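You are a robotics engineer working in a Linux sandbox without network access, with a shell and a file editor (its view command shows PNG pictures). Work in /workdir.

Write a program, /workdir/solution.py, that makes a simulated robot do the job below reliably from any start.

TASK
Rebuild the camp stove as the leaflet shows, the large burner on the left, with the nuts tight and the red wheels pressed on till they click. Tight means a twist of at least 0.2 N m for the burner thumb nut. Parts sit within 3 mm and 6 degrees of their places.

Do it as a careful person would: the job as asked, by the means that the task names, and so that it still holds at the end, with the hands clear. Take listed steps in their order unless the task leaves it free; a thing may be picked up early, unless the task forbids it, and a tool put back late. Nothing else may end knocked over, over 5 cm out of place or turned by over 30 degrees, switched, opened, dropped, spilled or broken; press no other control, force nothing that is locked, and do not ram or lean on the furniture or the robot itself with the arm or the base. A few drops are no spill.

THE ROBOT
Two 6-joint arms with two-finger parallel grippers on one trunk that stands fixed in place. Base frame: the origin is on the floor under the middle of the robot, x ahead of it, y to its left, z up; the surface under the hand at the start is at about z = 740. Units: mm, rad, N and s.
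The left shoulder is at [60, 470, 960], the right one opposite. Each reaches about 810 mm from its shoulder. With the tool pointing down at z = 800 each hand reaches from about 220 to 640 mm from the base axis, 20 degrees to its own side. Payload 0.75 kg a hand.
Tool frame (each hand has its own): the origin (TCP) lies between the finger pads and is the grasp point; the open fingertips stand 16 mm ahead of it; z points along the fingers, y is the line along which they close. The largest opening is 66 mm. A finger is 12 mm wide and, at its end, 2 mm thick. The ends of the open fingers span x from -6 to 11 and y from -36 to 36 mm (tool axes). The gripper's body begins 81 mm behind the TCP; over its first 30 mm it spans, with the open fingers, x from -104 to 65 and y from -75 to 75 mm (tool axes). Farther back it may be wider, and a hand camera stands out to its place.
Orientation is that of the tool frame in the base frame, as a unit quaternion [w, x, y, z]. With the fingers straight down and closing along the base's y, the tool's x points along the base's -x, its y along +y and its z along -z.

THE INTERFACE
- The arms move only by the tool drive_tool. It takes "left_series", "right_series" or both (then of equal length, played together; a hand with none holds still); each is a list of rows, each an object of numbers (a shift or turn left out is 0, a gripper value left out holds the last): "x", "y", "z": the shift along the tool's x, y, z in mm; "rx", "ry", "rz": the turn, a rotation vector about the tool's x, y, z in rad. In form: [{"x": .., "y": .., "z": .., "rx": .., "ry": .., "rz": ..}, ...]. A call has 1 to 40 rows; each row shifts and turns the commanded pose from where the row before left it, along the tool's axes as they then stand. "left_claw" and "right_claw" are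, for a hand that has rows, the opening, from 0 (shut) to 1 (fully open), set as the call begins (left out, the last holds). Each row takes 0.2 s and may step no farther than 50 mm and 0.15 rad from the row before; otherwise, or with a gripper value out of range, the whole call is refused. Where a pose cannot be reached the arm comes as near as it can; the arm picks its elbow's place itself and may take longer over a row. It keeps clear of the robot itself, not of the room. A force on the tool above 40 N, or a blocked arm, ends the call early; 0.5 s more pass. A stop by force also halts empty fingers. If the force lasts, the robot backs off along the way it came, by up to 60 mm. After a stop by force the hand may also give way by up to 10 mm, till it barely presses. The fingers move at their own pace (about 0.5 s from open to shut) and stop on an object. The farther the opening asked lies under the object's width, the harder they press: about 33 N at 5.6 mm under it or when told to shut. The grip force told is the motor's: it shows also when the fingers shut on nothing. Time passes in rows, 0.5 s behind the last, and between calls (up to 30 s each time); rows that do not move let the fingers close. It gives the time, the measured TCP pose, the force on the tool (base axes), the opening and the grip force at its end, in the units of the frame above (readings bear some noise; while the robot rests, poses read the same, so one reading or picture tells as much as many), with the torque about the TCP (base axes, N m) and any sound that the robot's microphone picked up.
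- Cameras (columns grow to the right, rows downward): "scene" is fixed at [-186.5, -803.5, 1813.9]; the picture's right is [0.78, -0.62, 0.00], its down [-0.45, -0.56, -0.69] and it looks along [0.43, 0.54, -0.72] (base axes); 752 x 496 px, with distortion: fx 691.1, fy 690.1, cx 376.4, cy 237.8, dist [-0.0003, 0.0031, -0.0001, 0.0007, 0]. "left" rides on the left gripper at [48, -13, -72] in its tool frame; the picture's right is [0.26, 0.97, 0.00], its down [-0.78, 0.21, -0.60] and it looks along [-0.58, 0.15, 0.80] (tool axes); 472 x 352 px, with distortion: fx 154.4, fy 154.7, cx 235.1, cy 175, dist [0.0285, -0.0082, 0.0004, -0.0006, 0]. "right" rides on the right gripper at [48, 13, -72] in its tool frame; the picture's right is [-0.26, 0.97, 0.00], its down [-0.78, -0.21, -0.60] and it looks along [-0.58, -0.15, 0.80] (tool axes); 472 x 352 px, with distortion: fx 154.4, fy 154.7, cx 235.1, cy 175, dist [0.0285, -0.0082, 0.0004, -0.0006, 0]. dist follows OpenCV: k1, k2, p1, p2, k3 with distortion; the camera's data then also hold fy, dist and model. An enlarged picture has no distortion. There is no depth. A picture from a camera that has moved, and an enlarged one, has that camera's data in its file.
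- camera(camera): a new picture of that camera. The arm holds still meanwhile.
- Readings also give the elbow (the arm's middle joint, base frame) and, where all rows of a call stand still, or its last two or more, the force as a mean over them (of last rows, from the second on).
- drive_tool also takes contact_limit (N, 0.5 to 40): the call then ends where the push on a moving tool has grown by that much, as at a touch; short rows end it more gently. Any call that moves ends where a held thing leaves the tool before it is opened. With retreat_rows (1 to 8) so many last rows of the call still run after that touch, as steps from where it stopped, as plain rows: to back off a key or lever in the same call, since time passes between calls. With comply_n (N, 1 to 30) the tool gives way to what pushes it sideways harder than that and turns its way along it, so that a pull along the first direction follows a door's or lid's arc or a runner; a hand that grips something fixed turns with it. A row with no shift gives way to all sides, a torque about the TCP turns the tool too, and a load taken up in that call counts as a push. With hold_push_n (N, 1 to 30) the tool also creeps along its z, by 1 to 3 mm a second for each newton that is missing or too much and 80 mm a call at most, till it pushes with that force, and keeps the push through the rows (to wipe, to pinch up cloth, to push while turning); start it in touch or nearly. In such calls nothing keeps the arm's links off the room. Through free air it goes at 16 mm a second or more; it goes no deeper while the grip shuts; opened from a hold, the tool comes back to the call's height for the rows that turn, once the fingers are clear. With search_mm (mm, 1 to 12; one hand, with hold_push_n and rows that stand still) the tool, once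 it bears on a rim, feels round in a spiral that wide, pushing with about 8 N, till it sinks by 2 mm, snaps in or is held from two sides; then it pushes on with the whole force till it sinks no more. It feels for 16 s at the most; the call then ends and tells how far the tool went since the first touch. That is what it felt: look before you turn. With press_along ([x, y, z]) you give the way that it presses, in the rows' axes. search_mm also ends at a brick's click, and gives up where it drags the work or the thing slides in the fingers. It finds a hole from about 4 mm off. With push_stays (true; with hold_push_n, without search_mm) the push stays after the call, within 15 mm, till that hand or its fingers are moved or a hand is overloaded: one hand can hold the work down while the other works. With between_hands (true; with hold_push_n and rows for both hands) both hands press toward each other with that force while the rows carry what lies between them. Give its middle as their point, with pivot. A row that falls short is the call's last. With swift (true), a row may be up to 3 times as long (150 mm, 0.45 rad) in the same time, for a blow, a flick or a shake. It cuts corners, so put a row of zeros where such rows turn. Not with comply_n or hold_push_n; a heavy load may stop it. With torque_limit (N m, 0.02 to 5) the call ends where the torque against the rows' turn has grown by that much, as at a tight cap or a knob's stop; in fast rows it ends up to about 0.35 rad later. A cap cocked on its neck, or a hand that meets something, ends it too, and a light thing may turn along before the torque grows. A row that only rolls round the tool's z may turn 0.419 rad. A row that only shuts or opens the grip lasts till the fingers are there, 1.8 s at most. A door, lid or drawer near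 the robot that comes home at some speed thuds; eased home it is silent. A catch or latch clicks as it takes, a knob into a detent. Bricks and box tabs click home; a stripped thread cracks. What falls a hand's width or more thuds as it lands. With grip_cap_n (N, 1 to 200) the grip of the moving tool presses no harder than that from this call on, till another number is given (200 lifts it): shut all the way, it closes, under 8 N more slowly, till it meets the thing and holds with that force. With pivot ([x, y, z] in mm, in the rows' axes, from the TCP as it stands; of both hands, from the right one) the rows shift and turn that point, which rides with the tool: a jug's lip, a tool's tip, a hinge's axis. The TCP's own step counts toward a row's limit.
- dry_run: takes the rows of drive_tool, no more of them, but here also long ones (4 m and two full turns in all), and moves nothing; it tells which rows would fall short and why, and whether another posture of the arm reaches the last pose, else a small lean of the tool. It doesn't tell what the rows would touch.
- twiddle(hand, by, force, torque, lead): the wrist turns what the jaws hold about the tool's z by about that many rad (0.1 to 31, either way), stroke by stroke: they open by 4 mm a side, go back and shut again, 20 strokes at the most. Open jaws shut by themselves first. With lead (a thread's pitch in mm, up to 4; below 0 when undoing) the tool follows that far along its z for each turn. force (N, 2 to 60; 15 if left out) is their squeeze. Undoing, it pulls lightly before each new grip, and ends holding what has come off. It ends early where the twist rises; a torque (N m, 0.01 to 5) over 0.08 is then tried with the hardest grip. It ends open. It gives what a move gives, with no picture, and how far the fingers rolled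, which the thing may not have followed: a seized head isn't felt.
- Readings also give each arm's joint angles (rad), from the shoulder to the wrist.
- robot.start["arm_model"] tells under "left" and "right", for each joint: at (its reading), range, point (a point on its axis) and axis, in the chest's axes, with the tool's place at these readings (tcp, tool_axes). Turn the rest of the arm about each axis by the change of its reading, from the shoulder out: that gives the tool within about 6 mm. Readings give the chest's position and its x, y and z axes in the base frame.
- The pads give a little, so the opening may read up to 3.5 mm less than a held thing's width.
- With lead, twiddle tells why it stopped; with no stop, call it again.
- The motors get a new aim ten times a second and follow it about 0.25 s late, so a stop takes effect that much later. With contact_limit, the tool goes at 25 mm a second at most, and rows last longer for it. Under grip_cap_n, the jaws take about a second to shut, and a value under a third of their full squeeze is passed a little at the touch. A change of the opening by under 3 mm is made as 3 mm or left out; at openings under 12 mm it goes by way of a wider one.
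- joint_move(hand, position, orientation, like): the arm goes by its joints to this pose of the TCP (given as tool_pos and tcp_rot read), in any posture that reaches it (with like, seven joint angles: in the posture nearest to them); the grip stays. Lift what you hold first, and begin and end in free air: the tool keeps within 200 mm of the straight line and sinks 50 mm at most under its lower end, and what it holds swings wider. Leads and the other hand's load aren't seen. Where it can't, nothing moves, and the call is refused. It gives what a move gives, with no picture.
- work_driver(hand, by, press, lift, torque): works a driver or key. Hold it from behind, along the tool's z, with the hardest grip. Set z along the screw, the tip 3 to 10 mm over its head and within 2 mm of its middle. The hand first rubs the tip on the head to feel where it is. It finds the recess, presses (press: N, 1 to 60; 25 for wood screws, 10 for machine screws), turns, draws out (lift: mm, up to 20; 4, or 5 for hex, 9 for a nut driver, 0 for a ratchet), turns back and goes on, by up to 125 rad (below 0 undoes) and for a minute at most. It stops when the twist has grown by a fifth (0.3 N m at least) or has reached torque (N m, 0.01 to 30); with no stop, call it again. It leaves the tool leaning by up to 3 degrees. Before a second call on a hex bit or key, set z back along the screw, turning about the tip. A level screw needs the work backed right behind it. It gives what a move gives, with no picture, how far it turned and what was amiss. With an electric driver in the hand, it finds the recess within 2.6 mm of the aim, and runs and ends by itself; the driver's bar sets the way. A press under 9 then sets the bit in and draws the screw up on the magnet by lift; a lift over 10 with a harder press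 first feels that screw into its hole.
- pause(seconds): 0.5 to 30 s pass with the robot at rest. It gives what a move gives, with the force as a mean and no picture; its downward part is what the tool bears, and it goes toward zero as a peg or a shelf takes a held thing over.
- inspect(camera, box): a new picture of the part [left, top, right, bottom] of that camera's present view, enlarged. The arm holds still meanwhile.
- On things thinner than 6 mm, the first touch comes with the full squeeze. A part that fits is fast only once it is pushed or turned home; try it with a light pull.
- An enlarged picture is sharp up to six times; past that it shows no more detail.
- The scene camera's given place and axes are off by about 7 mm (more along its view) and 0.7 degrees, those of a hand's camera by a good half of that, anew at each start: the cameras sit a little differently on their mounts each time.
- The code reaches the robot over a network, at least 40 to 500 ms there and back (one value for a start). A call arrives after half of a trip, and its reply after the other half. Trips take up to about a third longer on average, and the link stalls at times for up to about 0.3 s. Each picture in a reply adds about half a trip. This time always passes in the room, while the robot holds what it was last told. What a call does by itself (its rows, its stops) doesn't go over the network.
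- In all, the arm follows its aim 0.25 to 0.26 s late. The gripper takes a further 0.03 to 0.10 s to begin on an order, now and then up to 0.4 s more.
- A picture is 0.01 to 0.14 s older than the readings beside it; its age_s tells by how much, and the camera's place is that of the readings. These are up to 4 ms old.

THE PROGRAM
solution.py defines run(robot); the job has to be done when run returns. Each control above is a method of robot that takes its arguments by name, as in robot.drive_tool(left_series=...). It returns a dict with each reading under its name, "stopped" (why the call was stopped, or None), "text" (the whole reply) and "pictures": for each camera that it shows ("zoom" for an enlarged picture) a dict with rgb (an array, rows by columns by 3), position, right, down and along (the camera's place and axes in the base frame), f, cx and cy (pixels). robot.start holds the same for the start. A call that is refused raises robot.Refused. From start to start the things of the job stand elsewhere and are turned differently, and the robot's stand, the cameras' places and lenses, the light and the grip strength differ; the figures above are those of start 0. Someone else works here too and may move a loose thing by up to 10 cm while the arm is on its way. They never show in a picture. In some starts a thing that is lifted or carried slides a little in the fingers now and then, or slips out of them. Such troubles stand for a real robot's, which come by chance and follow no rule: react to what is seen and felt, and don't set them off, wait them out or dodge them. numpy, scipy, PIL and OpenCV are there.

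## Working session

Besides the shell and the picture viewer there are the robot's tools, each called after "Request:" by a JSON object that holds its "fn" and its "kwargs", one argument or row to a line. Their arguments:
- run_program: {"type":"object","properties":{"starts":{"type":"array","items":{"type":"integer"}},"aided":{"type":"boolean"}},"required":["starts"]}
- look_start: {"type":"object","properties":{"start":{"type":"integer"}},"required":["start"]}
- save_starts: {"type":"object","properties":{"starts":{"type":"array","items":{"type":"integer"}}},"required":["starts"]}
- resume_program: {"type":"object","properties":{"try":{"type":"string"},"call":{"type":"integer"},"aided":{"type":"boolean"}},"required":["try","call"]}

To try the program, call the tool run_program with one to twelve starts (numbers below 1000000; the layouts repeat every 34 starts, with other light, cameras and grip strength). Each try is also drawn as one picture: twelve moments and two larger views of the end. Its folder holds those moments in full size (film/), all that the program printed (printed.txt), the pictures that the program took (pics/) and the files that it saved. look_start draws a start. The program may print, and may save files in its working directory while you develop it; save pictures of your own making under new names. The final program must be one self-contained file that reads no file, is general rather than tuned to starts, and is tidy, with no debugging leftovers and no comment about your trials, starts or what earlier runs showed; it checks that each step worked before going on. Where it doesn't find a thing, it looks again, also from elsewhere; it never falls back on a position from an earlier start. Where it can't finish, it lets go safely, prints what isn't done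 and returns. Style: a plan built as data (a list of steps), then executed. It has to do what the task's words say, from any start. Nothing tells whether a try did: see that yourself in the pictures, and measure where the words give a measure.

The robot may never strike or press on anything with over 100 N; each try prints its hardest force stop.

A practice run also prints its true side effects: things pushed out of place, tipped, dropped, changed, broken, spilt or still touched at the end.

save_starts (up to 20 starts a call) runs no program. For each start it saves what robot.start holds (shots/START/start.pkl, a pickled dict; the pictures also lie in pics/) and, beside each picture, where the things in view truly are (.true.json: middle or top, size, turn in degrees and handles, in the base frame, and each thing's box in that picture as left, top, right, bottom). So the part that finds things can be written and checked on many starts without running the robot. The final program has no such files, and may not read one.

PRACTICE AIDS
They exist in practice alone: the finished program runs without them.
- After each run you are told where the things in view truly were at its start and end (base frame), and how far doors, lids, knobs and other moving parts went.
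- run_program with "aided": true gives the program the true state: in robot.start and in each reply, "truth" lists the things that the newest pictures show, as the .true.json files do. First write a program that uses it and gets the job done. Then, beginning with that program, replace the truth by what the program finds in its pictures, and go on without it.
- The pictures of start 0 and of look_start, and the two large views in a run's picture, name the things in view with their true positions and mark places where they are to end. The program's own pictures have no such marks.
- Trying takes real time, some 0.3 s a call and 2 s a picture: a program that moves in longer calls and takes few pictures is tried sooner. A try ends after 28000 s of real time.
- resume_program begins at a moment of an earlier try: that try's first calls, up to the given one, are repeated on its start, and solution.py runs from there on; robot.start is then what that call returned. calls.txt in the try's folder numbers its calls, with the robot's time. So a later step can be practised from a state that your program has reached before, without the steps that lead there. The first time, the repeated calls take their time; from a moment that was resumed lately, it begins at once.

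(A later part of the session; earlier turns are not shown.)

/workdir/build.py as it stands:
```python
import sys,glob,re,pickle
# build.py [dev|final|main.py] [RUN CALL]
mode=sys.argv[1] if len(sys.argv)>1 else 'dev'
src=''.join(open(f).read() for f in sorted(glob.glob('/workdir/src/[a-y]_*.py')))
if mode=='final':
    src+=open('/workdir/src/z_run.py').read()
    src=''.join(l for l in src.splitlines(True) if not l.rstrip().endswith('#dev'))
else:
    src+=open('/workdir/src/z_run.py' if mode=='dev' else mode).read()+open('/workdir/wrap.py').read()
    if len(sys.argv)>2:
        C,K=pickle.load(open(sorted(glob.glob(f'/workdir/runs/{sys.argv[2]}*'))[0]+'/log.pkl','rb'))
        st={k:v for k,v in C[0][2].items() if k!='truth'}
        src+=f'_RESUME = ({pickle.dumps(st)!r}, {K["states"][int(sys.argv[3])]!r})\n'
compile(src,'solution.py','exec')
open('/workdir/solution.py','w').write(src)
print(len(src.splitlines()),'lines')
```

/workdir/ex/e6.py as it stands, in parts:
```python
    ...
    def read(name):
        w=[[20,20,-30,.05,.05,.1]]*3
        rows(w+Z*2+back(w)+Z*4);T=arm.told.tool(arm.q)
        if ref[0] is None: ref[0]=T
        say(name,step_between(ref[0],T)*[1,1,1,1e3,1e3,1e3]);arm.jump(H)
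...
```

Request:
{"fn": "run_program", "kwargs": {
  "starts": [9,16,17,18,19,20,23],
  "aided": true
}}

```text
start 9: the program ran to its end; ended at 0 s after 0 calls; force stops 0; side effects: none; picture: runs/025_start9/film.png
truly, at the start (base frame, mm): stove body middle [465.0, -25.0, 792.0], turned -90.0 degrees; large burner dish middle [563.0, 259.0, 754.0], turned -13.0 degrees; large ribbed ring middle [430.0, 184.0, 752.0], turned -162.0 degrees; large plain ring middle [307.0, 355.0, 752.0], turned 170.0 degrees; large ribbed ring middle [425.0, 287.0, 752.0], turned -90.0 degrees; large burner plate middle [289.0, -66.0, 744.0], turned 128.0 degrees; pan support middle [533.0, 416.0, 781.0], turned 128.0 degrees; small burner dish middle [643.0, -197.0, 746.0], turned -98.0 degrees; small ribbed ring middle [428.0, -269.0, 752.0], turned 90.0 degrees; small plain ring middle [425.0, -495.0, 744.0], turned -76.0 degrees; small ribbed ring middle [468.0, -367.0, 752.0], turned -161.0 degrees; small burner plate middle [579.0, -378.0, 752.0], turned -87.0 degrees; pan support middle [554.0, -491.0, 778.0], turned -105.0 degrees; burner thumb nut middle [378.0, 395.0, 754.0], turned -147.0 degrees; gas control wheel middle [365.0, 445.0, 748.0], turned 6.0 degrees; burner thumb nut middle [362.0, -359.0, 754.0], turned 77.0 degrees
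truly, at the end (base frame, mm): stove body middle [465.0, -25.0, 792.0], turned -90.0 degrees; large burner dish middle [563.0, 259.0, 754.0], turned -13.0 degrees; large ribbed ring middle [430.0, 184.0, 752.0], turned -162.0 degrees; large plain ring middle [307.0, 355.0, 752.0], turned 170.0 degrees; large ribbed ring middle [425.0, 287.0, 752.0], turned -90.0 degrees; large burner plate middle [289.0, -66.0, 744.0], turned 128.0 degrees; pan support middle [533.0, 416.0, 781.0], turned 128.0 degrees; small burner dish middle [643.0, -197.0, 746.0], turned -98.0 degrees; small ribbed ring middle [428.0, -269.0, 752.0], turned 90.0 degrees; small plain ring middle [425.0, -495.0, 744.0], turned -76.0 degrees; small ribbed ring middle [468.0, -367.0, 752.0], turned -161.0 degrees; small burner plate middle [579.0, -378.0, 752.0], turned -87.0 degrees; pan support middle [554.0, -491.0, 778.0], turned -105.0 degrees; burner thumb nut middle [378.0, 395.0, 754.0], turned -147.0 degrees; gas control wheel middle [365.0, 445.0, 748.0], turned 6.0 degrees; burner thumb nut middle [362.0, -359.0, 754.0], turned 77.0 degrees
Traceback (most recent call last):
  File "solution.py", line 2004, in run
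    _run(log)
    ~~~~^^^^^
  File "solution.py", line 1941, in run
    job, plan = Job(robot), make_plan()
                            ^^^^^^^^^
NameError: name 'make_plan' is not defined

start 16: the program ran to its end; ended at 0 s after 0 calls; force stops 0; side effects: none; picture: runs/025_start16/film.png
truly, at the start (base frame, mm): stove body middle [515.0, -75.0, 792.0], turned -90.0 degrees; large burner dish middle [606.0, 167.0, 754.0], turned -89.0 degrees; large ribbed ring middle [468.0, 165.0, 752.0], turned 82.0 degrees; large plain ring middle [402.0, 237.0, 752.0], turned -89.0 degrees; large ribbed ring middle [492.0, 239.0, 752.0], turned -89.0 degrees; large burner plate middle [349.0, 51.0, 744.0], turned -89.0 degrees; pan support middle [663.0, 319.0, 780.0], turned 137.0 degrees; small burner dish middle [647.0, -300.0, 754.0], turned 123.0 degrees; small ribbed ring middle [484.0, -269.0, 752.0], turned -178.0 degrees; small plain ring middle [395.0, -426.0, 752.0], turned 83.0 degrees; small ribbed ring middle [534.0, -394.0, 752.0], turned 125.0 degrees; small burner plate middle [413.0, -319.0, 752.0], turned -105.0 degrees; pan support middle [672.0, -447.0, 779.0], turned -82.0 degrees; burner thumb nut middle [448.0, 350.0, 754.0], turned 20.0 degrees; gas control wheel middle [316.0, 358.0, 748.0], turned 61.0 degrees; burner thumb nut middle [484.0, -543.0, 746.0], turned -78.0 degrees
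truly, at the end (base frame, mm): stove body middle [515.0, -75.0, 792.0], turned -90.0 degrees; large burner dish middle [606.0, 167.0, 754.0], turned -89.0 degrees; large ribbed ring middle [468.0, 165.0, 752.0], turned 82.0 degrees; large plain ring middle [402.0, 237.0, 752.0], turned -89.0 degrees; large ribbed ring middle [492.0, 239.0, 752.0], turned -89.0 degrees; large burner plate middle [349.0, 51.0, 744.0], turned -89.0 degrees; pan support middle [663.0, 319.0, 780.0], turned 137.0 degrees; small burner dish middle [647.0, -300.0, 754.0], turned 123.0 degrees; small ribbed ring middle [484.0, -269.0, 752.0], turned -178.0 degrees; small plain ring middle [395.0, -426.0, 752.0], turned 83.0 degrees; small ribbed ring middle [534.0, -394.0, 752.0], turned 125.0 degrees; small burner plate middle [413.0, -319.0, 752.0], turned -105.0 degrees; pan support middle [672.0, -447.0, 779.0], turned -82.0 degrees; burner thumb nut middle [448.0, 350.0, 754.0], turned 20.0 degrees; gas control wheel middle [316.0, 358.0, 748.0], turned 61.0 degrees; burner thumb nut middle [484.0, -543.0, 746.0], turned -78.0 degrees
Traceback (most recent call last):
  File "solution.py", line 2004, in run
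    _run(log)
    ~~~~^^^^^
  File "solution.py", line 1941, in run
    job, plan = Job(robot), make_plan()
                            ^^^^^^^^^
NameError: name 'make_plan' is not defined

start 17: the program ran to its end; ended at 0 s after 0 calls; force stops 0; side effects: none; picture: runs/025_start17/film.png
truly, at the start (base frame, mm): stove body middle [465.0, -75.0, 792.0], turned -90.0 degrees; large burner dish middle [551.0, 158.0, 754.0], turned 110.0 degrees; large ribbed ring middle [438.0, 150.0, 752.0], turned -90.0 degrees; large plain ring middle [281.0, 51.0, 744.0], turned 79.0 degrees; large ribbed ring middle [425.0, 237.0, 752.0], turned -90.0 degrees; large burner plate middle [307.0, 341.0, 752.0], turned -68.0 degrees; pan support middle [594.0, 356.0, 778.0], turned 3.0 degrees; small burner dish middle [446.0, -489.0, 754.0], turned 75.0 degrees; small ribbed ring middle [445.0, -296.0, 752.0], turned -122.0 degrees; small plain ring middle [370.0, -280.0, 752.0], turned -174.0 degrees; small ribbed ring middle [503.0, -375.0, 752.0], turned 25.0 degrees; small burner plate middle [303.0, -191.0, 744.0], turned 47.0 degrees; pan support middle [628.0, -468.0, 779.0], turned 67.0 degrees; burner thumb nut middle [358.0, 409.0, 746.0], turned 106.0 degrees; gas control wheel middle [274.0, 239.0, 748.0], turned 66.0 degrees; burner thumb nut middle [364.0, -414.0, 754.0], turned 56.0 degrees
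truly, at the end (base frame, mm): stove body middle [465.0, -75.0, 792.0], turned -90.0 degrees; large burner dish middle [551.0, 158.0, 754.0], turned 110.0 degrees; large ribbed ring middle [438.0, 150.0, 752.0], turned -90.0 degrees; large plain ring middle [281.0, 51.0, 744.0], turned 79.0 degrees; large ribbed ring middle [425.0, 237.0, 752.0], turned -90.0 degrees; large burner plate middle [307.0, 341.0, 752.0], turned -68.0 degrees; pan support middle [594.0, 356.0, 778.0], turned 3.0 degrees; small burner dish middle [446.0, -489.0, 754.0], turned 75.0 degrees; small ribbed ring middle [445.0, -296.0, 752.0], turned -122.0 degrees; small plain ring middle [370.0, -280.0, 752.0], turned -174.0 degrees; small ribbed ring middle [503.0, -375.0, 752.0], turned 25.0 degrees; small burner plate middle [303.0, -191.0, 744.0], turned 47.0 degrees; pan support middle [628.0, -468.0, 779.0], turned 67.0 degrees; burner thumb nut middle [358.0, 409.0, 746.0], turned 106.0 degrees; gas control wheel middle [274.0, 239.0, 748.0], turned 66.0 degrees; burner thumb nut middle [364.0, -414.0, 754.0], turned 56.0 degrees
Traceback (most recent call last):
  File "solution.py", line 2004, in run
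    _run(log)
    ~~~~^^^^^
  File "solution.py", line 1941, in run
    job, plan = Job(robot), make_plan()
                            ^^^^^^^^^
NameError: name 'make_plan' is not defined

start 18: the program ran to its end; ended at 0 s after 0 calls; force stops 0; side effects: none; picture: runs/025_start18/film.png
truly, at the start (base frame, mm): stove body middle [465.0, 25.0, 792.0], turned -90.0 degrees; large burner dish middle [553.0, 270.0, 754.0], turned -89.0 degrees; large ribbed ring middle [424.0, 260.0, 752.0], turned -104.0 degrees; large plain ring middle [279.0, 109.0, 744.0], turned -3.0 degrees; large ribbed ring middle [439.0, 343.0, 752.0], turned -89.0 degrees; large burner plate middle [334.0, 290.0, 752.0], turned 43.0 degrees; pan support middle [603.0, 411.0, 781.0], turned -57.0 degrees; small burner dish middle [293.0, -182.0, 754.0], turned -96.0 degrees; small ribbed ring middle [430.0, -189.0, 752.0], turned -63.0 degrees; small plain ring middle [612.0, -92.0, 744.0], turned -75.0 degrees; small ribbed ring middle [448.0, -282.0, 752.0], turned -25.0 degrees; small burner plate middle [304.0, -44.0, 744.0], turned -15.0 degrees; pan support middle [638.0, -304.0, 778.0], turned -104.0 degrees; burner thumb nut middle [423.0, 458.0, 754.0], turned 11.0 degrees; gas control wheel middle [271.0, 425.0, 748.0], turned 154.0 degrees; burner thumb nut middle [389.0, -446.0, 746.0], turned 117.0 degrees
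truly, at the end (base frame, mm): stove body middle [465.0, 25.0, 792.0], turned -90.0 degrees; large burner dish middle [553.0, 270.0, 754.0], turned -89.0 degrees; large ribbed ring middle [424.0, 260.0, 752.0], turned -104.0 degrees; large plain ring middle [279.0, 109.0, 744.0], turned -3.0 degrees; large ribbed ring middle [439.0, 343.0, 752.0], turned -89.0 degrees; large burner plate middle [334.0, 290.0, 752.0], turned 43.0 degrees; pan support middle [603.0, 411.0, 781.0], turned -57.0 degrees; small burner dish middle [293.0, -182.0, 754.0], turned -96.0 degrees; small ribbed ring middle [430.0, -189.0, 752.0], turned -63.0 degrees; small plain ring middle [612.0, -92.0, 744.0], turned -75.0 degrees; small ribbed ring middle [448.0, -282.0, 752.0], turned -25.0 degrees; small burner plate middle [304.0, -44.0, 744.0], turned -15.0 degrees; pan support middle [638.0, -304.0, 778.0], turned -104.0 degrees; burner thumb nut middle [423.0, 458.0, 754.0], turned 11.0 degrees; gas control wheel middle [271.0, 425.0, 748.0], turned 154.0 degrees; burner thumb nut middle [389.0, -446.0, 746.0], turned 117.0 degrees
Traceback (most recent call last):
  File "solution.py", line 2004, in run
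    _run(log)
    ~~~~^^^^^
  File "solution.py", line 1941, in run
    job, plan = Job(robot), make_plan()
                            ^^^^^^^^^
NameError: name 'make_plan' is not defined

start 19: the program ran to its end; ended at 0 s after 0 calls; force stops 0; side effects: none; picture: runs/025_start19/film.png
truly, at the start (base frame, mm): stove body middle [515.0, -75.0, 792.0], turned -90.0 degrees; large burner dish middle [676.0, 158.0, 751.0], turned 173.0 degrees; large ribbed ring middle [531.0, 144.0, 752.0], turned -78.0 degrees; large plain ring middle [337.0, 242.0, 750.0], turned 68.0 degrees; large ribbed ring middle [469.0, 267.0, 752.0], turned -61.0 degrees; large burner plate middle [353.0, 131.0, 752.0], turned 118.0 degrees; pan support middle [675.0, 324.0, 778.0], turned 149.0 degrees; small burner dish middle [605.0, -311.0, 754.0], turned -92.0 degrees; small ribbed ring middle [500.0, -311.0, 752.0], turned 22.0 degrees; small plain ring middle [405.0, -491.0, 752.0], turned 16.0 degrees; small ribbed ring middle [490.0, -381.0, 752.0], turned -92.0 degrees; small burner plate middle [351.0, -146.0, 744.0], turned 134.0 degrees; pan support middle [632.0, -482.0, 780.0], turned -54.0 degrees; burner thumb nut middle [491.0, 340.0, 754.0], turned 178.0 degrees; gas control wheel middle [334.0, 359.0, 753.0], turned -139.0 degrees; burner thumb nut middle [425.0, -416.0, 754.0], turned -85.0 degrees
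truly, at the end (base frame, mm): stove body middle [515.0, -75.0, 792.0], turned -90.0 degrees; large burner dish middle [676.0, 158.0, 751.0], turned 173.0 degrees; large ribbed ring middle [531.0, 144.0, 752.0], turned -78.0 degrees; large plain ring middle [337.0, 242.0, 750.0], turned 68.0 degrees; large ribbed ring middle [469.0, 267.0, 752.0], turned -61.0 degrees; large burner plate middle [353.0, 131.0, 752.0], turned 118.0 degrees; pan support middle [675.0, 324.0, 778.0], turned 149.0 degrees; small burner dish middle [605.0, -311.0, 754.0], turned -92.0 degrees; small ribbed ring middle [500.0, -311.0, 752.0], turned 22.0 degrees; small plain ring middle [405.0, -491.0, 752.0], turned 16.0 degrees; small ribbed ring middle [490.0, -381.0, 752.0], turned -92.0 degrees; small burner plate middle [351.0, -146.0, 744.0], turned 134.0 degrees; pan support middle [632.0, -482.0, 780.0], turned -54.0 degrees; burner thumb nut middle [491.0, 340.0, 754.0], turned 178.0 degrees; gas control wheel middle [334.0, 359.0, 753.0], turned -139.0 degrees; burner thumb nut middle [425.0, -416.0, 754.0], turned -85.0 degrees
Traceback (most recent call last):
  File "solution.py", line 2004, in run
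    _run(log)
    ~~~~^^^^^
  File "solution.py", line 1941, in run
    job, plan = Job(robot), make_plan()
                            ^^^^^^^^^
NameError: name 'make_plan' is not defined

start 20: the program ran to its end; ended at 0 s after 0 calls; force stops 0; side effects: none; picture: runs/025_start20/film.png
truly, at the start (base frame, mm): stove body middle [515.0, -25.0, 792.0], turned -90.0 degrees; large burner dish middle [628.0, 283.0, 754.0], turned 104.0 degrees; large ribbed ring middle [454.0, 209.0, 752.0], turned -113.0 degrees; large plain ring middle [359.0, 206.0, 752.0], turned -156.0 degrees; large ribbed ring middle [475.0, 287.0, 752.0], turned -90.0 degrees; large burner plate middle [349.0, 19.0, 744.0], turned 17.0 degrees; pan support middle [485.0, 418.0, 780.0], turned 176.0 degrees; small burner dish middle [654.0, -267.0, 754.0], turned -70.0 degrees; small ribbed ring middle [471.0, -271.0, 752.0], turned 61.0 degrees; small plain ring middle [373.0, -139.0, 744.0], turned -86.0 degrees; small ribbed ring middle [456.0, -382.0, 752.0], turned 61.0 degrees; small burner plate middle [318.0, -352.0, 744.0], turned 51.0 degrees; pan support middle [609.0, -461.0, 780.0], turned 6.0 degrees; burner thumb nut middle [383.0, 447.0, 746.0], turned 19.0 degrees; gas control wheel middle [353.0, 378.0, 756.0], turned -33.0 degrees; burner thumb nut middle [485.0, -492.0, 746.0], turned -134.0 degrees
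truly, at the end (base frame, mm): stove body middle [515.0, -25.0, 792.0], turned -90.0 degrees; large burner dish middle [628.0, 283.0, 754.0], turned 104.0 degrees; large ribbed ring middle [454.0, 209.0, 752.0], turned -113.0 degrees; large plain ring middle [359.0, 206.0, 752.0], turned -156.0 degrees; large ribbed ring middle [475.0, 287.0, 752.0], turned -90.0 degrees; large burner plate middle [349.0, 19.0, 744.0], turned 17.0 degrees; pan support middle [485.0, 418.0, 780.0], turned 176.0 degrees; small burner dish middle [654.0, -267.0, 754.0], turned -70.0 degrees; small ribbed ring middle [471.0, -271.0, 752.0], turned 61.0 degrees; small plain ring middle [373.0, -139.0, 744.0], turned -86.0 degrees; small ribbed ring middle [456.0, -382.0, 752.0], turned 61.0 degrees; small burner plate middle [318.0, -352.0, 744.0], turned 51.0 degrees; pan support middle [609.0, -461.0, 780.0], turned 6.0 degrees; burner thumb nut middle [383.0, 447.0, 746.0], turned 19.0 degrees; gas control wheel middle [353.0, 378.0, 756.0], turned -33.0 degrees; burner thumb nut middle [485.0, -492.0, 746.0], turned -134.0 degrees
Traceback (most recent call last):
  File "solution.py", line 2004, in run
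    _run(log)
    ~~~~^^^^^
  File "solution.py", line 1941, in run
    job, plan = Job(robot), make_plan()
                            ^^^^^^^^^
NameError: name 'make_plan' is not defined

start 23: the program ran to its end; ended at 0 s after 0 calls; force stops 0; side effects: none; picture: runs/025_start23/film.png
truly, at the start (base frame, mm): stove body middle [465.0, -25.0, 792.0], turned -90.0 degrees; large burner dish middle [538.0, 213.0, 754.0], turned -90.0 degrees; large ribbed ring middle [412.0, 196.0, 752.0], turned 133.0 degrees; large plain ring middle [646.0, 116.0, 744.0], turned 92.0 degrees; large ribbed ring middle [425.0, 287.0, 752.0], turned -90.0 degrees; large burner plate middle [306.0, 61.0, 744.0], turned 24.0 degrees; pan support middle [608.0, 404.0, 778.0], turned -76.0 degrees; small burner dish middle [614.0, -266.0, 753.0], turned 129.0 degrees; small ribbed ring middle [513.0, -264.0, 752.0], turned 86.0 degrees; small plain ring middle [290.0, -306.0, 749.0], turned 154.0 degrees; small ribbed ring middle [446.0, -321.0, 752.0], turned 137.0 degrees; small burner plate middle [617.0, -137.0, 744.0], turned -77.0 degrees; pan support middle [557.0, -464.0, 780.0], turned -93.0 degrees; gas control wheel middle [268.0, 267.0, 748.0], turned -126.0 degrees; burner thumb nut middle [364.0, -362.0, 754.0], turned 115.0 degrees; gas control wheel middle [268.0, -393.0, 748.0], turned 54.0 degrees
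truly, at the end (base frame, mm): stove body middle [465.0, -25.0, 792.0], turned -90.0 degrees; large burner dish middle [538.0, 213.0, 754.0], turned -90.0 degrees; large ribbed ring middle [412.0, 196.0, 752.0], turned 133.0 degrees; large plain ring middle [646.0, 116.0, 744.0], turned 92.0 degrees; large ribbed ring middle [425.0, 287.0, 752.0], turned -90.0 degrees; large burner plate middle [306.0, 61.0, 744.0], turned 24.0 degrees; pan support middle [608.0, 404.0, 778.0], turned -76.0 degrees; small burner dish middle [614.0, -266.0, 753.0], turned 129.0 degrees; small ribbed ring middle [513.0, -264.0, 752.0], turned 86.0 degrees; small plain ring middle [290.0, -306.0, 749.0], turned 154.0 degrees; small ribbed ring middle [446.0, -321.0, 752.0], turned 137.0 degrees; small burner plate middle [617.0, -137.0, 744.0], turned -77.0 degrees; pan support middle [557.0, -464.0, 780.0], turned -93.0 degrees; gas control wheel middle [268.0, 267.0, 748.0], turned -126.0 degrees; burner thumb nut middle [364.0, -362.0, 754.0], turned 115.0 degrees; gas control wheel middle [268.0, -393.0, 748.0], turned 54.0 degrees
Traceback (most recent call last):
  File "solution.py", line 2004, in run
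    _run(log)
    ~~~~^^^^^
  File "solution.py", line 1941, in run
    job, plan = Job(robot), make_plan()
                            ^^^^^^^^^
NameError: name 'make_plan' is not defined
```

```bash
cd /workdir; python3 - <<'E'
s=open('build.py').read()
s=s.replace("src+=open('/workdir/src/z_run.py' if mode=='dev' else mode).read()+","src+=open('/workdir/src/z_run.py').read()+('' if mode=='dev' else open(mode).read())+")
s=s.replace("open('/workdir/solution.py','w')","""import symtable,builtins
def names(t):
    yield from (x.get_name() for x in t.get_symbols() if x.is_global() and x.is_referenced())
    for c in t.get_children(): yield from names(c)
g={};exec(compile(src,'solution.py','exec'),g)
bad={n for n in names(symtable.symtable(src,'s','exec')) if n not in g and not hasattr(builtins,n)};assert not bad,bad
open('/workdir/solution.py','w')""")
open('build.py','w').write(s)
E
rm -rf runs/025_*; python3 build.py ex/ring.py; cat /tmp/o3 | cut -c1-170
```

```text
0 8 l0 r62 l0 r30 l0 r50 l0 r30 l-15 r30 l0 r30 l0 r15 l0 -
1 22 l30>r15 r0 r70 r0 l0>r15 r-15 l0>r15 r0 r30 r0 r15 l56 r0 l50 l62 -
2 5 l15 r30 l0 r15 l0 r15 l0 r15 l0 r15 r70 - l0 r0 l0 r-15
3 6 l15 r0 l15 r0 l15 r0 l15 r0 l15 r0 r56 - l15 r0 l0 r-15
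4 8 l50 r0 l50 r0 l50 r0 l50 r0 r30 r0 l50 r0 l42 r0 l30 -
5 7 l30 r15 l30 r15 l42 r30 l42 r30 l42 r30 l42 r30 l30 r30 l0 -Traceback (most recent call last):
  File "/workdir/build.py", line 20, in <module>
    bad={n for n in names(symtable.symtable(src,'s','exec')) if n not in g and not hasattr(builtins,n)};assert not bad,bad
                                                                                                               ^^^^^^^
AssertionError: {'high', 'step', 'x', 'y', 'low', 'k', 'kind'}
```

Request:
{"fn": "run_program", "kwargs": {
  "starts": [9,16,17,19,20],
  "aided": true
}}

```text
start 9: the program ran to its end; ended at 0 s after 0 calls; force stops 0; side effects: none; picture: runs/026_start9/film.png
truly, at the start (base frame, mm): stove body middle [465.0, -25.0, 792.0], turned -90.0 degrees; large burner dish middle [563.0, 259.0, 754.0], turned -13.0 degrees; large ribbed ring middle [430.0, 184.0, 752.0], turned -162.0 degrees; large plain ring middle [307.0, 355.0, 752.0], turned 170.0 degrees; large ribbed ring middle [425.0, 287.0, 752.0], turned -90.0 degrees; large burner plate middle [289.0, -66.0, 744.0], turned 128.0 degrees; pan support middle [533.0, 416.0, 781.0], turned 128.0 degrees; small burner dish middle [643.0, -197.0, 746.0], turned -98.0 degrees; small ribbed ring middle [428.0, -269.0, 752.0], turned 90.0 degrees; small plain ring middle [425.0, -495.0, 744.0], turned -76.0 degrees; small ribbed ring middle [468.0, -367.0, 752.0], turned -161.0 degrees; small burner plate middle [579.0, -378.0, 752.0], turned -87.0 degrees; pan support middle [554.0, -491.0, 778.0], turned -105.0 degrees; burner thumb nut middle [378.0, 395.0, 754.0], turned -147.0 degrees; gas control wheel middle [365.0, 445.0, 748.0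], turned 6.0 degrees; burner thumb nut middle [362.0, -359.0, 754.0], turned 77.0 degrees
truly, at the end (base frame, mm): stove body middle [465.0, -25.0, 792.0], turned -90.0 degrees; large burner dish middle [563.0, 259.0, 754.0], turned -13.0 degrees; large ribbed ring middle [430.0, 184.0, 752.0], turned -162.0 degrees; large plain ring middle [307.0, 355.0, 752.0], turned 170.0 degrees; large ribbed ring middle [425.0, 287.0, 752.0], turned -90.0 degrees; large burner plate middle [289.0, -66.0, 744.0], turned 128.0 degrees; pan support middle [533.0, 416.0, 781.0], turned 128.0 degrees; small burner dish middle [643.0, -197.0, 746.0], turned -98.0 degrees; small ribbed ring middle [428.0, -269.0, 752.0], turned 90.0 degrees; small plain ring middle [425.0, -495.0, 744.0], turned -76.0 degrees; small ribbed ring middle [468.0, -367.0, 752.0], turned -161.0 degrees; small burner plate middle [579.0, -378.0, 752.0], turned -87.0 degrees; pan support middle [554.0, -491.0, 778.0], turned -105.0 degrees; burner thumb nut middle [378.0, 395.0, 754.0], turned -147.0 degrees; gas control wheel middle [365.0, 445.0, 748.0], turned 6.0 degrees; burner thumb nut middle [362.0, -359.0, 754.0], turned 77.0 degrees
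Traceback (most recent call last):
  File "solution.py", line 2004, in run
    _run(log)
    ~~~~^^^^^
  File "solution.py", line 1941, in run
    job, plan = Job(robot), make_plan()
                            ^^^^^^^^^
NameError: name 'make_plan' is not defined

start 16: the program ran to its end; ended at 0 s after 0 calls; force stops 0; side effects: none; picture: runs/026_start16/film.png
truly, at the start (base frame, mm): stove body middle [515.0, -75.0, 792.0], turned -90.0 degrees; large burner dish middle [606.0, 167.0, 754.0], turned -89.0 degrees; large ribbed ring middle [468.0, 165.0, 752.0], turned 82.0 degrees; large plain ring middle [402.0, 237.0, 752.0], turned -89.0 degrees; large ribbed ring middle [492.0, 239.0, 752.0], turned -89.0 degrees; large burner plate middle [349.0, 51.0, 744.0], turned -89.0 degrees; pan support middle [663.0, 319.0, 780.0], turned 137.0 degrees; small burner dish middle [647.0, -300.0, 754.0], turned 123.0 degrees; small ribbed ring middle [484.0, -269.0, 752.0], turned -178.0 degrees; small plain ring middle [395.0, -426.0, 752.0], turned 83.0 degrees; small ribbed ring middle [534.0, -394.0, 752.0], turned 125.0 degrees; small burner plate middle [413.0, -319.0, 752.0], turned -105.0 degrees; pan support middle [672.0, -447.0, 779.0], turned -82.0 degrees; burner thumb nut middle [448.0, 350.0, 754.0], turned 20.0 degrees; gas control wheel middle [316.0, 358.0, 748.0], turned 61.0 degrees; burner thumb nut middle [484.0, -543.0, 746.0], turned -78.0 degrees
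truly, at the end (base frame, mm): stove body middle [515.0, -75.0, 792.0], turned -90.0 degrees; large burner dish middle [606.0, 167.0, 754.0], turned -89.0 degrees; large ribbed ring middle [468.0, 165.0, 752.0], turned 82.0 degrees; large plain ring middle [402.0, 237.0, 752.0], turned -89.0 degrees; large ribbed ring middle [492.0, 239.0, 752.0], turned -89.0 degrees; large burner plate middle [349.0, 51.0, 744.0], turned -89.0 degrees; pan support middle [663.0, 319.0, 780.0], turned 137.0 degrees; small burner dish middle [647.0, -300.0, 754.0], turned 123.0 degrees; small ribbed ring middle [484.0, -269.0, 752.0], turned -178.0 degrees; small plain ring middle [395.0, -426.0, 752.0], turned 83.0 degrees; small ribbed ring middle [534.0, -394.0, 752.0], turned 125.0 degrees; small burner plate middle [413.0, -319.0, 752.0], turned -105.0 degrees; pan support middle [672.0, -447.0, 779.0], turned -82.0 degrees; burner thumb nut middle [448.0, 350.0, 754.0], turned 20.0 degrees; gas control wheel middle [316.0, 358.0, 748.0], turned 61.0 degrees; burner thumb nut middle [484.0, -543.0, 746.0], turned -78.0 degrees
Traceback (most recent call last):
  File "solution.py", line 2004, in run
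    _run(log)
    ~~~~^^^^^
  File "solution.py", line 1941, in run
    job, plan = Job(robot), make_plan()
                            ^^^^^^^^^
NameError: name 'make_plan' is not defined

start 17: the program ran to its end; ended at 0 s after 0 calls; force stops 0; side effects: none; picture: runs/026_start17/film.png
truly, at the start (base frame, mm): stove body middle [465.0, -75.0, 792.0], turned -90.0 degrees; large burner dish middle [551.0, 158.0, 754.0], turned 110.0 degrees; large ribbed ring middle [438.0, 150.0, 752.0], turned -90.0 degrees; large plain ring middle [281.0, 51.0, 744.0], turned 79.0 degrees; large ribbed ring middle [425.0, 237.0, 752.0], turned -90.0 degrees; large burner plate middle [307.0, 341.0, 752.0], turned -68.0 degrees; pan support middle [594.0, 356.0, 778.0], turned 3.0 degrees; small burner dish middle [446.0, -489.0, 754.0], turned 75.0 degrees; small ribbed ring middle [445.0, -296.0, 752.0], turned -122.0 degrees; small plain ring middle [370.0, -280.0, 752.0], turned -174.0 degrees; small ribbed ring middle [503.0, -375.0, 752.0], turned 25.0 degrees; small burner plate middle [303.0, -191.0, 744.0], turned 47.0 degrees; pan support middle [628.0, -468.0, 779.0], turned 67.0 degrees; burner thumb nut middle [358.0, 409.0, 746.0], turned 106.0 degrees; gas control wheel middle [274.0, 239.0, 748.0], turned 66.0 degrees; burner thumb nut middle [364.0, -414.0, 754.0], turned 56.0 degrees
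truly, at the end (base frame, mm): stove body middle [465.0, -75.0, 792.0], turned -90.0 degrees; large burner dish middle [551.0, 158.0, 754.0], turned 110.0 degrees; large ribbed ring middle [438.0, 150.0, 752.0], turned -90.0 degrees; large plain ring middle [281.0, 51.0, 744.0], turned 79.0 degrees; large ribbed ring middle [425.0, 237.0, 752.0], turned -90.0 degrees; large burner plate middle [307.0, 341.0, 752.0], turned -68.0 degrees; pan support middle [594.0, 356.0, 778.0], turned 3.0 degrees; small burner dish middle [446.0, -489.0, 754.0], turned 75.0 degrees; small ribbed ring middle [445.0, -296.0, 752.0], turned -122.0 degrees; small plain ring middle [370.0, -280.0, 752.0], turned -174.0 degrees; small ribbed ring middle [503.0, -375.0, 752.0], turned 25.0 degrees; small burner plate middle [303.0, -191.0, 744.0], turned 47.0 degrees; pan support middle [628.0, -468.0, 779.0], turned 67.0 degrees; burner thumb nut middle [358.0, 409.0, 746.0], turned 106.0 degrees; gas control wheel middle [274.0, 239.0, 748.0], turned 66.0 degrees; burner thumb nut middle [364.0, -414.0, 754.0], turned 56.0 degrees
Traceback (most recent call last):
  File "solution.py", line 2004, in run
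    _run(log)
    ~~~~^^^^^
  File "solution.py", line 1941, in run
    job, plan = Job(robot), make_plan()
                            ^^^^^^^^^
NameError: name 'make_plan' is not defined

start 19: the program ran to its end; ended at 0 s after 0 calls; force stops 0; side effects: none; picture: runs/026_start19/film.png
truly, at the start (base frame, mm): stove body middle [515.0, -75.0, 792.0], turned -90.0 degrees; large burner dish middle [676.0, 158.0, 751.0], turned 173.0 degrees; large ribbed ring middle [531.0, 144.0, 752.0], turned -78.0 degrees; large plain ring middle [337.0, 242.0, 750.0], turned 68.0 degrees; large ribbed ring middle [469.0, 267.0, 752.0], turned -61.0 degrees; large burner plate middle [353.0, 131.0, 752.0], turned 118.0 degrees; pan support middle [675.0, 324.0, 778.0], turned 149.0 degrees; small burner dish middle [605.0, -311.0, 754.0], turned -92.0 degrees; small ribbed ring middle [500.0, -311.0, 752.0], turned 22.0 degrees; small plain ring middle [405.0, -491.0, 752.0], turned 16.0 degrees; small ribbed ring middle [490.0, -381.0, 752.0], turned -92.0 degrees; small burner plate middle [351.0, -146.0, 744.0], turned 134.0 degrees; pan support middle [632.0, -482.0, 780.0], turned -54.0 degrees; burner thumb nut middle [491.0, 340.0, 754.0], turned 178.0 degrees; gas control wheel middle [334.0, 359.0, 753.0], turned -139.0 degrees; burner thumb nut middle [425.0, -416.0, 754.0], turned -85.0 degrees
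truly, at the end (base frame, mm): stove body middle [515.0, -75.0, 792.0], turned -90.0 degrees; large burner dish middle [676.0, 158.0, 751.0], turned 173.0 degrees; large ribbed ring middle [531.0, 144.0, 752.0], turned -78.0 degrees; large plain ring middle [337.0, 242.0, 750.0], turned 68.0 degrees; large ribbed ring middle [469.0, 267.0, 752.0], turned -61.0 degrees; large burner plate middle [353.0, 131.0, 752.0], turned 118.0 degrees; pan support middle [675.0, 324.0, 778.0], turned 149.0 degrees; small burner dish middle [605.0, -311.0, 754.0], turned -92.0 degrees; small ribbed ring middle [500.0, -311.0, 752.0], turned 22.0 degrees; small plain ring middle [405.0, -491.0, 752.0], turned 16.0 degrees; small ribbed ring middle [490.0, -381.0, 752.0], turned -92.0 degrees; small burner plate middle [351.0, -146.0, 744.0], turned 134.0 degrees; pan support middle [632.0, -482.0, 780.0], turned -54.0 degrees; burner thumb nut middle [491.0, 340.0, 754.0], turned 178.0 degrees; gas control wheel middle [334.0, 359.0, 753.0], turned -139.0 degrees; burner thumb nut middle [425.0, -416.0, 754.0], turned -85.0 degrees
Traceback (most recent call last):
  File "solution.py", line 2004, in run
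    _run(log)
    ~~~~^^^^^
  File "solution.py", line 1941, in run
    job, plan = Job(robot), make_plan()
                            ^^^^^^^^^
NameError: name 'make_plan' is not defined

start 20: the program ran to its end; ended at 0 s after 0 calls; force stops 0; side effects: none; picture: runs/026_start20/film.png
truly, at the start (base frame, mm): stove body middle [515.0, -25.0, 792.0], turned -90.0 degrees; large burner dish middle [628.0, 283.0, 754.0], turned 104.0 degrees; large ribbed ring middle [454.0, 209.0, 752.0], turned -113.0 degrees; large plain ring middle [359.0, 206.0, 752.0], turned -156.0 degrees; large ribbed ring middle [475.0, 287.0, 752.0], turned -90.0 degrees; large burner plate middle [349.0, 19.0, 744.0], turned 17.0 degrees; pan support middle [485.0, 418.0, 780.0], turned 176.0 degrees; small burner dish middle [654.0, -267.0, 754.0], turned -70.0 degrees; small ribbed ring middle [471.0, -271.0, 752.0], turned 61.0 degrees; small plain ring middle [373.0, -139.0, 744.0], turned -86.0 degrees; small ribbed ring middle [456.0, -382.0, 752.0], turned 61.0 degrees; small burner plate middle [318.0, -352.0, 744.0], turned 51.0 degrees; pan support middle [609.0, -461.0, 780.0], turned 6.0 degrees; burner thumb nut middle [383.0, 447.0, 746.0], turned 19.0 degrees; gas control wheel middle [353.0, 378.0, 756.0], turned -33.0 degrees; burner thumb nut middle [485.0, -492.0, 746.0], turned -134.0 degrees
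truly, at the end (base frame, mm): stove body middle [515.0, -25.0, 792.0], turned -90.0 degrees; large burner dish middle [628.0, 283.0, 754.0], turned 104.0 degrees; large ribbed ring middle [454.0, 209.0, 752.0], turned -113.0 degrees; large plain ring middle [359.0, 206.0, 752.0], turned -156.0 degrees; large ribbed ring middle [475.0, 287.0, 752.0], turned -90.0 degrees; large burner plate middle [349.0, 19.0, 744.0], turned 17.0 degrees; pan support middle [485.0, 418.0, 780.0], turned 176.0 degrees; small burner dish middle [654.0, -267.0, 754.0], turned -70.0 degrees; small ribbed ring middle [471.0, -271.0, 752.0], turned 61.0 degrees; small plain ring middle [373.0, -139.0, 744.0], turned -86.0 degrees; small ribbed ring middle [456.0, -382.0, 752.0], turned 61.0 degrees; small burner plate middle [318.0, -352.0, 744.0], turned 51.0 degrees; pan support middle [609.0, -461.0, 780.0], turned 6.0 degrees; burner thumb nut middle [383.0, 447.0, 746.0], turned 19.0 degrees; gas control wheel middle [353.0, 378.0, 756.0], turned -33.0 degrees; burner thumb nut middle [485.0, -492.0, 746.0], turned -134.0 degrees
Traceback (most recent call last):
  File "solution.py", line 2004, in run
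    _run(log)
    ~~~~^^^^^
  File "solution.py", line 1941, in run
    job, plan = Job(robot), make_plan()
                            ^^^^^^^^^
NameError: name 'make_plan' is not defined
```

```bash
cd /workdir; python3 - <<'E'
s=open('build.py').read()
a=s.index('def names(t)');b=s.index('g={};exec')
s=s[:a]+"""import dis
def names(c):
    yield from (i.argval for i in dis.get_instructions(c) if i.opname=='LOAD_GLOBAL')
    for k in c.co_consts:
        if hasattr(k,'co_code'): yield from names(k)
"""+s[b:]
s=s.replace("symtable.symtable(src,'s','exec')","compile(src,'s','exec')")
open('build.py','w').write(s)
E
rm -rf runs/026_*; python3 build.py ex/ring.py && grep -c "def make_plan" solution.py
```

```text
2066 lines
1
```

Request:
{"fn": "run_program", "kwargs": {
  "starts": [9,16,19,20],
  "aided": true
}}

```text
start 9: the program ran to its end; ended at 1117 s after 615 calls; force stops 0; side effects: none; picture: runs/027_start9/film.png
truly, at the start (base frame, mm): stove body middle [465.0, -25.0, 792.0], turned -90.0 degrees; large burner dish middle [563.0, 259.0, 754.0], turned -13.0 degrees; large ribbed ring middle [430.0, 184.0, 752.0], turned -162.0 degrees; large plain ring middle [307.0, 355.0, 752.0], turned 170.0 degrees; large ribbed ring middle [425.0, 287.0, 752.0], turned -90.0 degrees; large burner plate middle [289.0, -66.0, 744.0], turned 128.0 degrees; pan support middle [533.0, 416.0, 781.0], turned 128.0 degrees; small burner dish middle [643.0, -197.0, 746.0], turned -98.0 degrees; small ribbed ring middle [428.0, -269.0, 752.0], turned 90.0 degrees; small plain ring middle [425.0, -495.0, 744.0], turned -76.0 degrees; small ribbed ring middle [468.0, -367.0, 752.0], turned -161.0 degrees; small burner plate middle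 [579.0, -378.0, 752.0], turned -87.0 degrees; pan support middle [554.0, -491.0, 778.0], turned -105.0 degrees; burner thumb nut middle [378.0, 395.0, 754.0], turned -147.0 degrees; gas control wheel middle [365.0, 445.0, 748.0], turned 6.0 degrees; burner thumb nut middle [362.0, -359.0, 754.0], turned 77.0 degrees
truly, at the end (base frame, mm): stove body middle [465.0, -25.0, 792.0], turned -90.0 degrees; large burner dish middle [481.0, 55.0, 799.0], turned -35.0 degrees; large ribbed ring middle [480.0, 54.0, 809.0], turned -154.0 degrees; large ribbed ring middle [425.0, 287.0, 752.0], turned -90.0 degrees; large burner plate middle [289.0, -66.0, 744.0], turned 128.0 degrees; pan support middle [533.0, 416.0, 781.0], turned 128.0 degrees; small burner dish middle [481.0, -105.0, 799.0], turned -67.0 degrees; small ribbed ring middle [427.0, -242.0, 752.0], turned 37.0 degrees; small plain ring middle [425.0, -495.0, 744.0], turned -76.0 degrees; small ribbed ring middle [478.0, -244.0, 752.0], turned -92.0 degrees; small burner plate middle [579.0, -378.0, 752.0], turned -87.0 degrees; pan support middle [554.0, -491.0, 778.0], turned -105.0 degrees; burner thumb nut middle [378.0, 395.0, 754.0], turned -147.0 degrees; gas control wheel middle [365.0, 445.0, 748.0], turned 6.0 degrees; burner thumb nut middle [362.0, -359.0, 754.0], turned 77.0 degrees; gas control wheel middle [330.0, -307.0, 756.0], turned 163.0 degrees

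start 16: the program ran to its end; ended at 1651 s after 791 calls; force stops 0; side effects: none; picture: runs/027_start16/film.png
truly, at the start (base frame, mm): stove body middle [515.0, -75.0, 792.0], turned -90.0 degrees; large burner dish middle [606.0, 167.0, 754.0], turned -89.0 degrees; large ribbed ring middle [468.0, 165.0, 752.0], turned 82.0 degrees; large plain ring middle [402.0, 237.0, 752.0], turned -89.0 degrees; large ribbed ring middle [492.0, 239.0, 752.0], turned -89.0 degrees; large burner plate middle [349.0, 51.0, 744.0], turned -89.0 degrees; pan support middle [663.0, 319.0, 780.0], turned 137.0 degrees; small burner dish middle [647.0, -300.0, 754.0], turned 123.0 degrees; small ribbed ring middle [484.0, -269.0, 752.0], turned -178.0 degrees; small plain ring middle [395.0, -426.0, 752.0], turned 83.0 degrees; small ribbed ring middle [534.0, -394.0, 752.0], turned 125.0 degrees; small burner plate middle [413.0, -319.0, 752.0], turned -105.0 degrees; pan support middle [672.0, -447.0, 779.0], turned -82.0 degrees; burner thumb nut middle [448.0, 350.0, 754.0], turned 20.0 degrees; gas control wheel middle [316.0, 358.0, 748.0], turned 61.0 degrees; burner thumb nut middle [484.0, -543.0, 746.0], turned -78.0 degrees
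truly, at the end (base frame, mm): stove body middle [515.0, -75.0, 792.0], turned -90.0 degrees; large burner dish middle [531.0, 5.0, 799.0], turned -75.0 degrees; large ribbed ring middle [535.0, 154.0, 752.0], turned 130.0 degrees; large plain ring middle [402.0, 236.0, 752.0], turned -89.0 degrees; large ribbed ring middle [492.0, 239.0, 752.0], turned -89.0 degrees; large burner plate middle [349.0, 51.0, 744.0], turned -89.0 degrees; pan support middle [663.0, 320.0, 780.0], turned 137.0 degrees; small burner dish middle [531.0, -156.0, 799.0], turned 141.0 degrees; small ribbed ring middle [484.0, -269.0, 752.0], turned -178.0 degrees; small plain ring middle [395.0, -426.0, 752.0], turned 83.0 degrees; small ribbed ring middle [531.0, -155.0, 809.0], turned -163.0 degrees; small burner plate middle [413.0, -319.0, 752.0], turned -105.0 degrees; pan support middle [672.0, -447.0, 779.0], turned -82.0 degrees; burner thumb nut middle [448.0, 350.0, 754.0], turned 20.0 degrees; gas control wheel middle [316.0, 358.0, 748.0], turned 61.0 degrees; burner thumb nut middle [484.0, -543.0, 746.0], turned -78.0 degrees
fit the large dish as layer 1: the large dish has tipped in the fingers

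start 19: the program ran to its end; ended at 1560 s after 737 calls; force stops 0; side effects: none; picture: runs/027_start19/film.png
truly, at the start (base frame, mm): stove body middle [515.0, -75.0, 792.0], turned -90.0 degrees; large burner dish middle [676.0, 158.0, 751.0], turned 173.0 degrees; large ribbed ring middle [531.0, 144.0, 752.0], turned -78.0 degrees; large plain ring middle [337.0, 242.0, 750.0], turned 68.0 degrees; large ribbed ring middle [469.0, 267.0, 752.0], turned -61.0 degrees; large burner plate middle [353.0, 131.0, 752.0], turned 118.0 degrees; pan support middle [675.0, 324.0, 778.0], turned 149.0 degrees; small burner dish middle [605.0, -311.0, 754.0], turned -92.0 degrees; small ribbed ring middle [500.0, -311.0, 752.0], turned 22.0 degrees; small plain ring middle [405.0, -491.0, 752.0], turned 16.0 degrees; small ribbed ring middle [490.0, -381.0, 752.0], turned -92.0 degrees; small burner plate middle [351.0, -146.0, 744.0], turned 134.0 degrees; pan support middle [632.0, -482.0, 780.0], turned -54.0 degrees; burner thumb nut middle [491.0, 340.0, 754.0], turned 178.0 degrees; gas control wheel middle [334.0, 359.0, 753.0], turned -139.0 degrees; burner thumb nut middle [425.0, -416.0, 754.0], turned -85.0 degrees
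truly, at the end (base frame, mm): stove body middle [515.0, -75.0, 792.0], turned -90.0 degrees; large burner dish middle [531.0, 5.0, 799.0], turned 180.0 degrees; large ribbed ring middle [530.0, 4.0, 809.0], turned -59.0 degrees; large plain ring middle [337.0, 242.0, 750.0], turned 68.0 degrees; large ribbed ring middle [469.0, 267.0, 752.0], turned -61.0 degrees; large burner plate middle [353.0, 131.0, 752.0], turned 118.0 degrees; pan support middle [675.0, 324.0, 778.0], turned 149.0 degrees; small burner dish middle [530.0, -155.0, 799.0], turned -75.0 degrees; small ribbed ring middle [530.0, -154.0, 809.0], turned 50.0 degrees; small plain ring middle [405.0, -491.0, 752.0], turned 16.0 degrees; small ribbed ring middle [483.0, -287.0, 752.0], turned -30.0 degrees; small burner plate middle [351.0, -146.0, 744.0], turned 134.0 degrees; pan support middle [632.0, -482.0, 780.0], turned -55.0 degrees; burner thumb nut middle [491.0, 340.0, 754.0], turned 178.0 degrees; gas control wheel middle [334.0, 359.0, 753.0], turned -139.0 degrees; burner thumb nut middle [425.0, -416.0, 754.0], turned -85.0 degrees

start 20: the program ran to its end; ended at 1275 s after 730 calls; force stops 0; side effects: none; picture: runs/027_start20/film.png
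truly, at the start (base frame, mm): stove body middle [515.0, -25.0, 792.0], turned -90.0 degrees; large burner dish middle [628.0, 283.0, 754.0], turned 104.0 degrees; large ribbed ring middle [454.0, 209.0, 752.0], turned -113.0 degrees; large plain ring middle [359.0, 206.0, 752.0], turned -156.0 degrees; large ribbed ring middle [475.0, 287.0, 752.0], turned -90.0 degrees; large burner plate middle [349.0, 19.0, 744.0], turned 17.0 degrees; pan support middle [485.0, 418.0, 780.0], turned 176.0 degrees; small burner dish middle [654.0, -267.0, 754.0], turned -70.0 degrees; small ribbed ring middle [471.0, -271.0, 752.0], turned 61.0 degrees; small plain ring middle [373.0, -139.0, 744.0], turned -86.0 degrees; small ribbed ring middle [456.0, -382.0, 752.0], turned 61.0 degrees; small burner plate middle [318.0, -352.0, 744.0], turned 51.0 degrees; pan support middle [609.0, -461.0, 780.0], turned 6.0 degrees; burner thumb nut middle [383.0, 447.0, 746.0], turned 19.0 degrees; gas control wheel middle [353.0, 378.0, 756.0], turned -33.0 degrees; burner thumb nut middle [485.0, -492.0, 746.0], turned -134.0 degrees
truly, at the end (base frame, mm): stove body middle [515.0, -25.0, 792.0], turned -90.0 degrees; large burner dish middle [530.0, 54.0, 799.0], turned 81.0 degrees; large ribbed ring middle [530.0, 54.0, 809.0], turned -153.0 degrees; large plain ring middle [359.0, 206.0, 752.0], turned -156.0 degrees; large ribbed ring middle [475.0, 287.0, 752.0], turned -90.0 degrees; large burner plate middle [349.0, 19.0, 744.0], turned 17.0 degrees; pan support middle [485.0, 418.0, 780.0], turned 176.0 degrees; small burner dish middle [530.0, -104.0, 799.0], turned -51.0 degrees; small ribbed ring middle [530.0, -105.0, 809.0], turned 131.0 degrees; small plain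 ring middle [373.0, -139.0, 744.0], turned -86.0 degrees; small ribbed ring middle [456.0, -382.0, 752.0], turned 61.0 degrees; small burner plate middle [318.0, -352.0, 744.0], turned 51.0 degrees; pan support middle [609.0, -461.0, 780.0], turned 6.0 degrees; burner thumb nut middle [383.0, 447.0, 746.0], turned 19.0 degrees; gas control wheel middle [353.0, 378.0, 756.0], turned -33.0 degrees; burner thumb nut middle [485.0, -492.0, 746.0], turned -134.0 degrees
```

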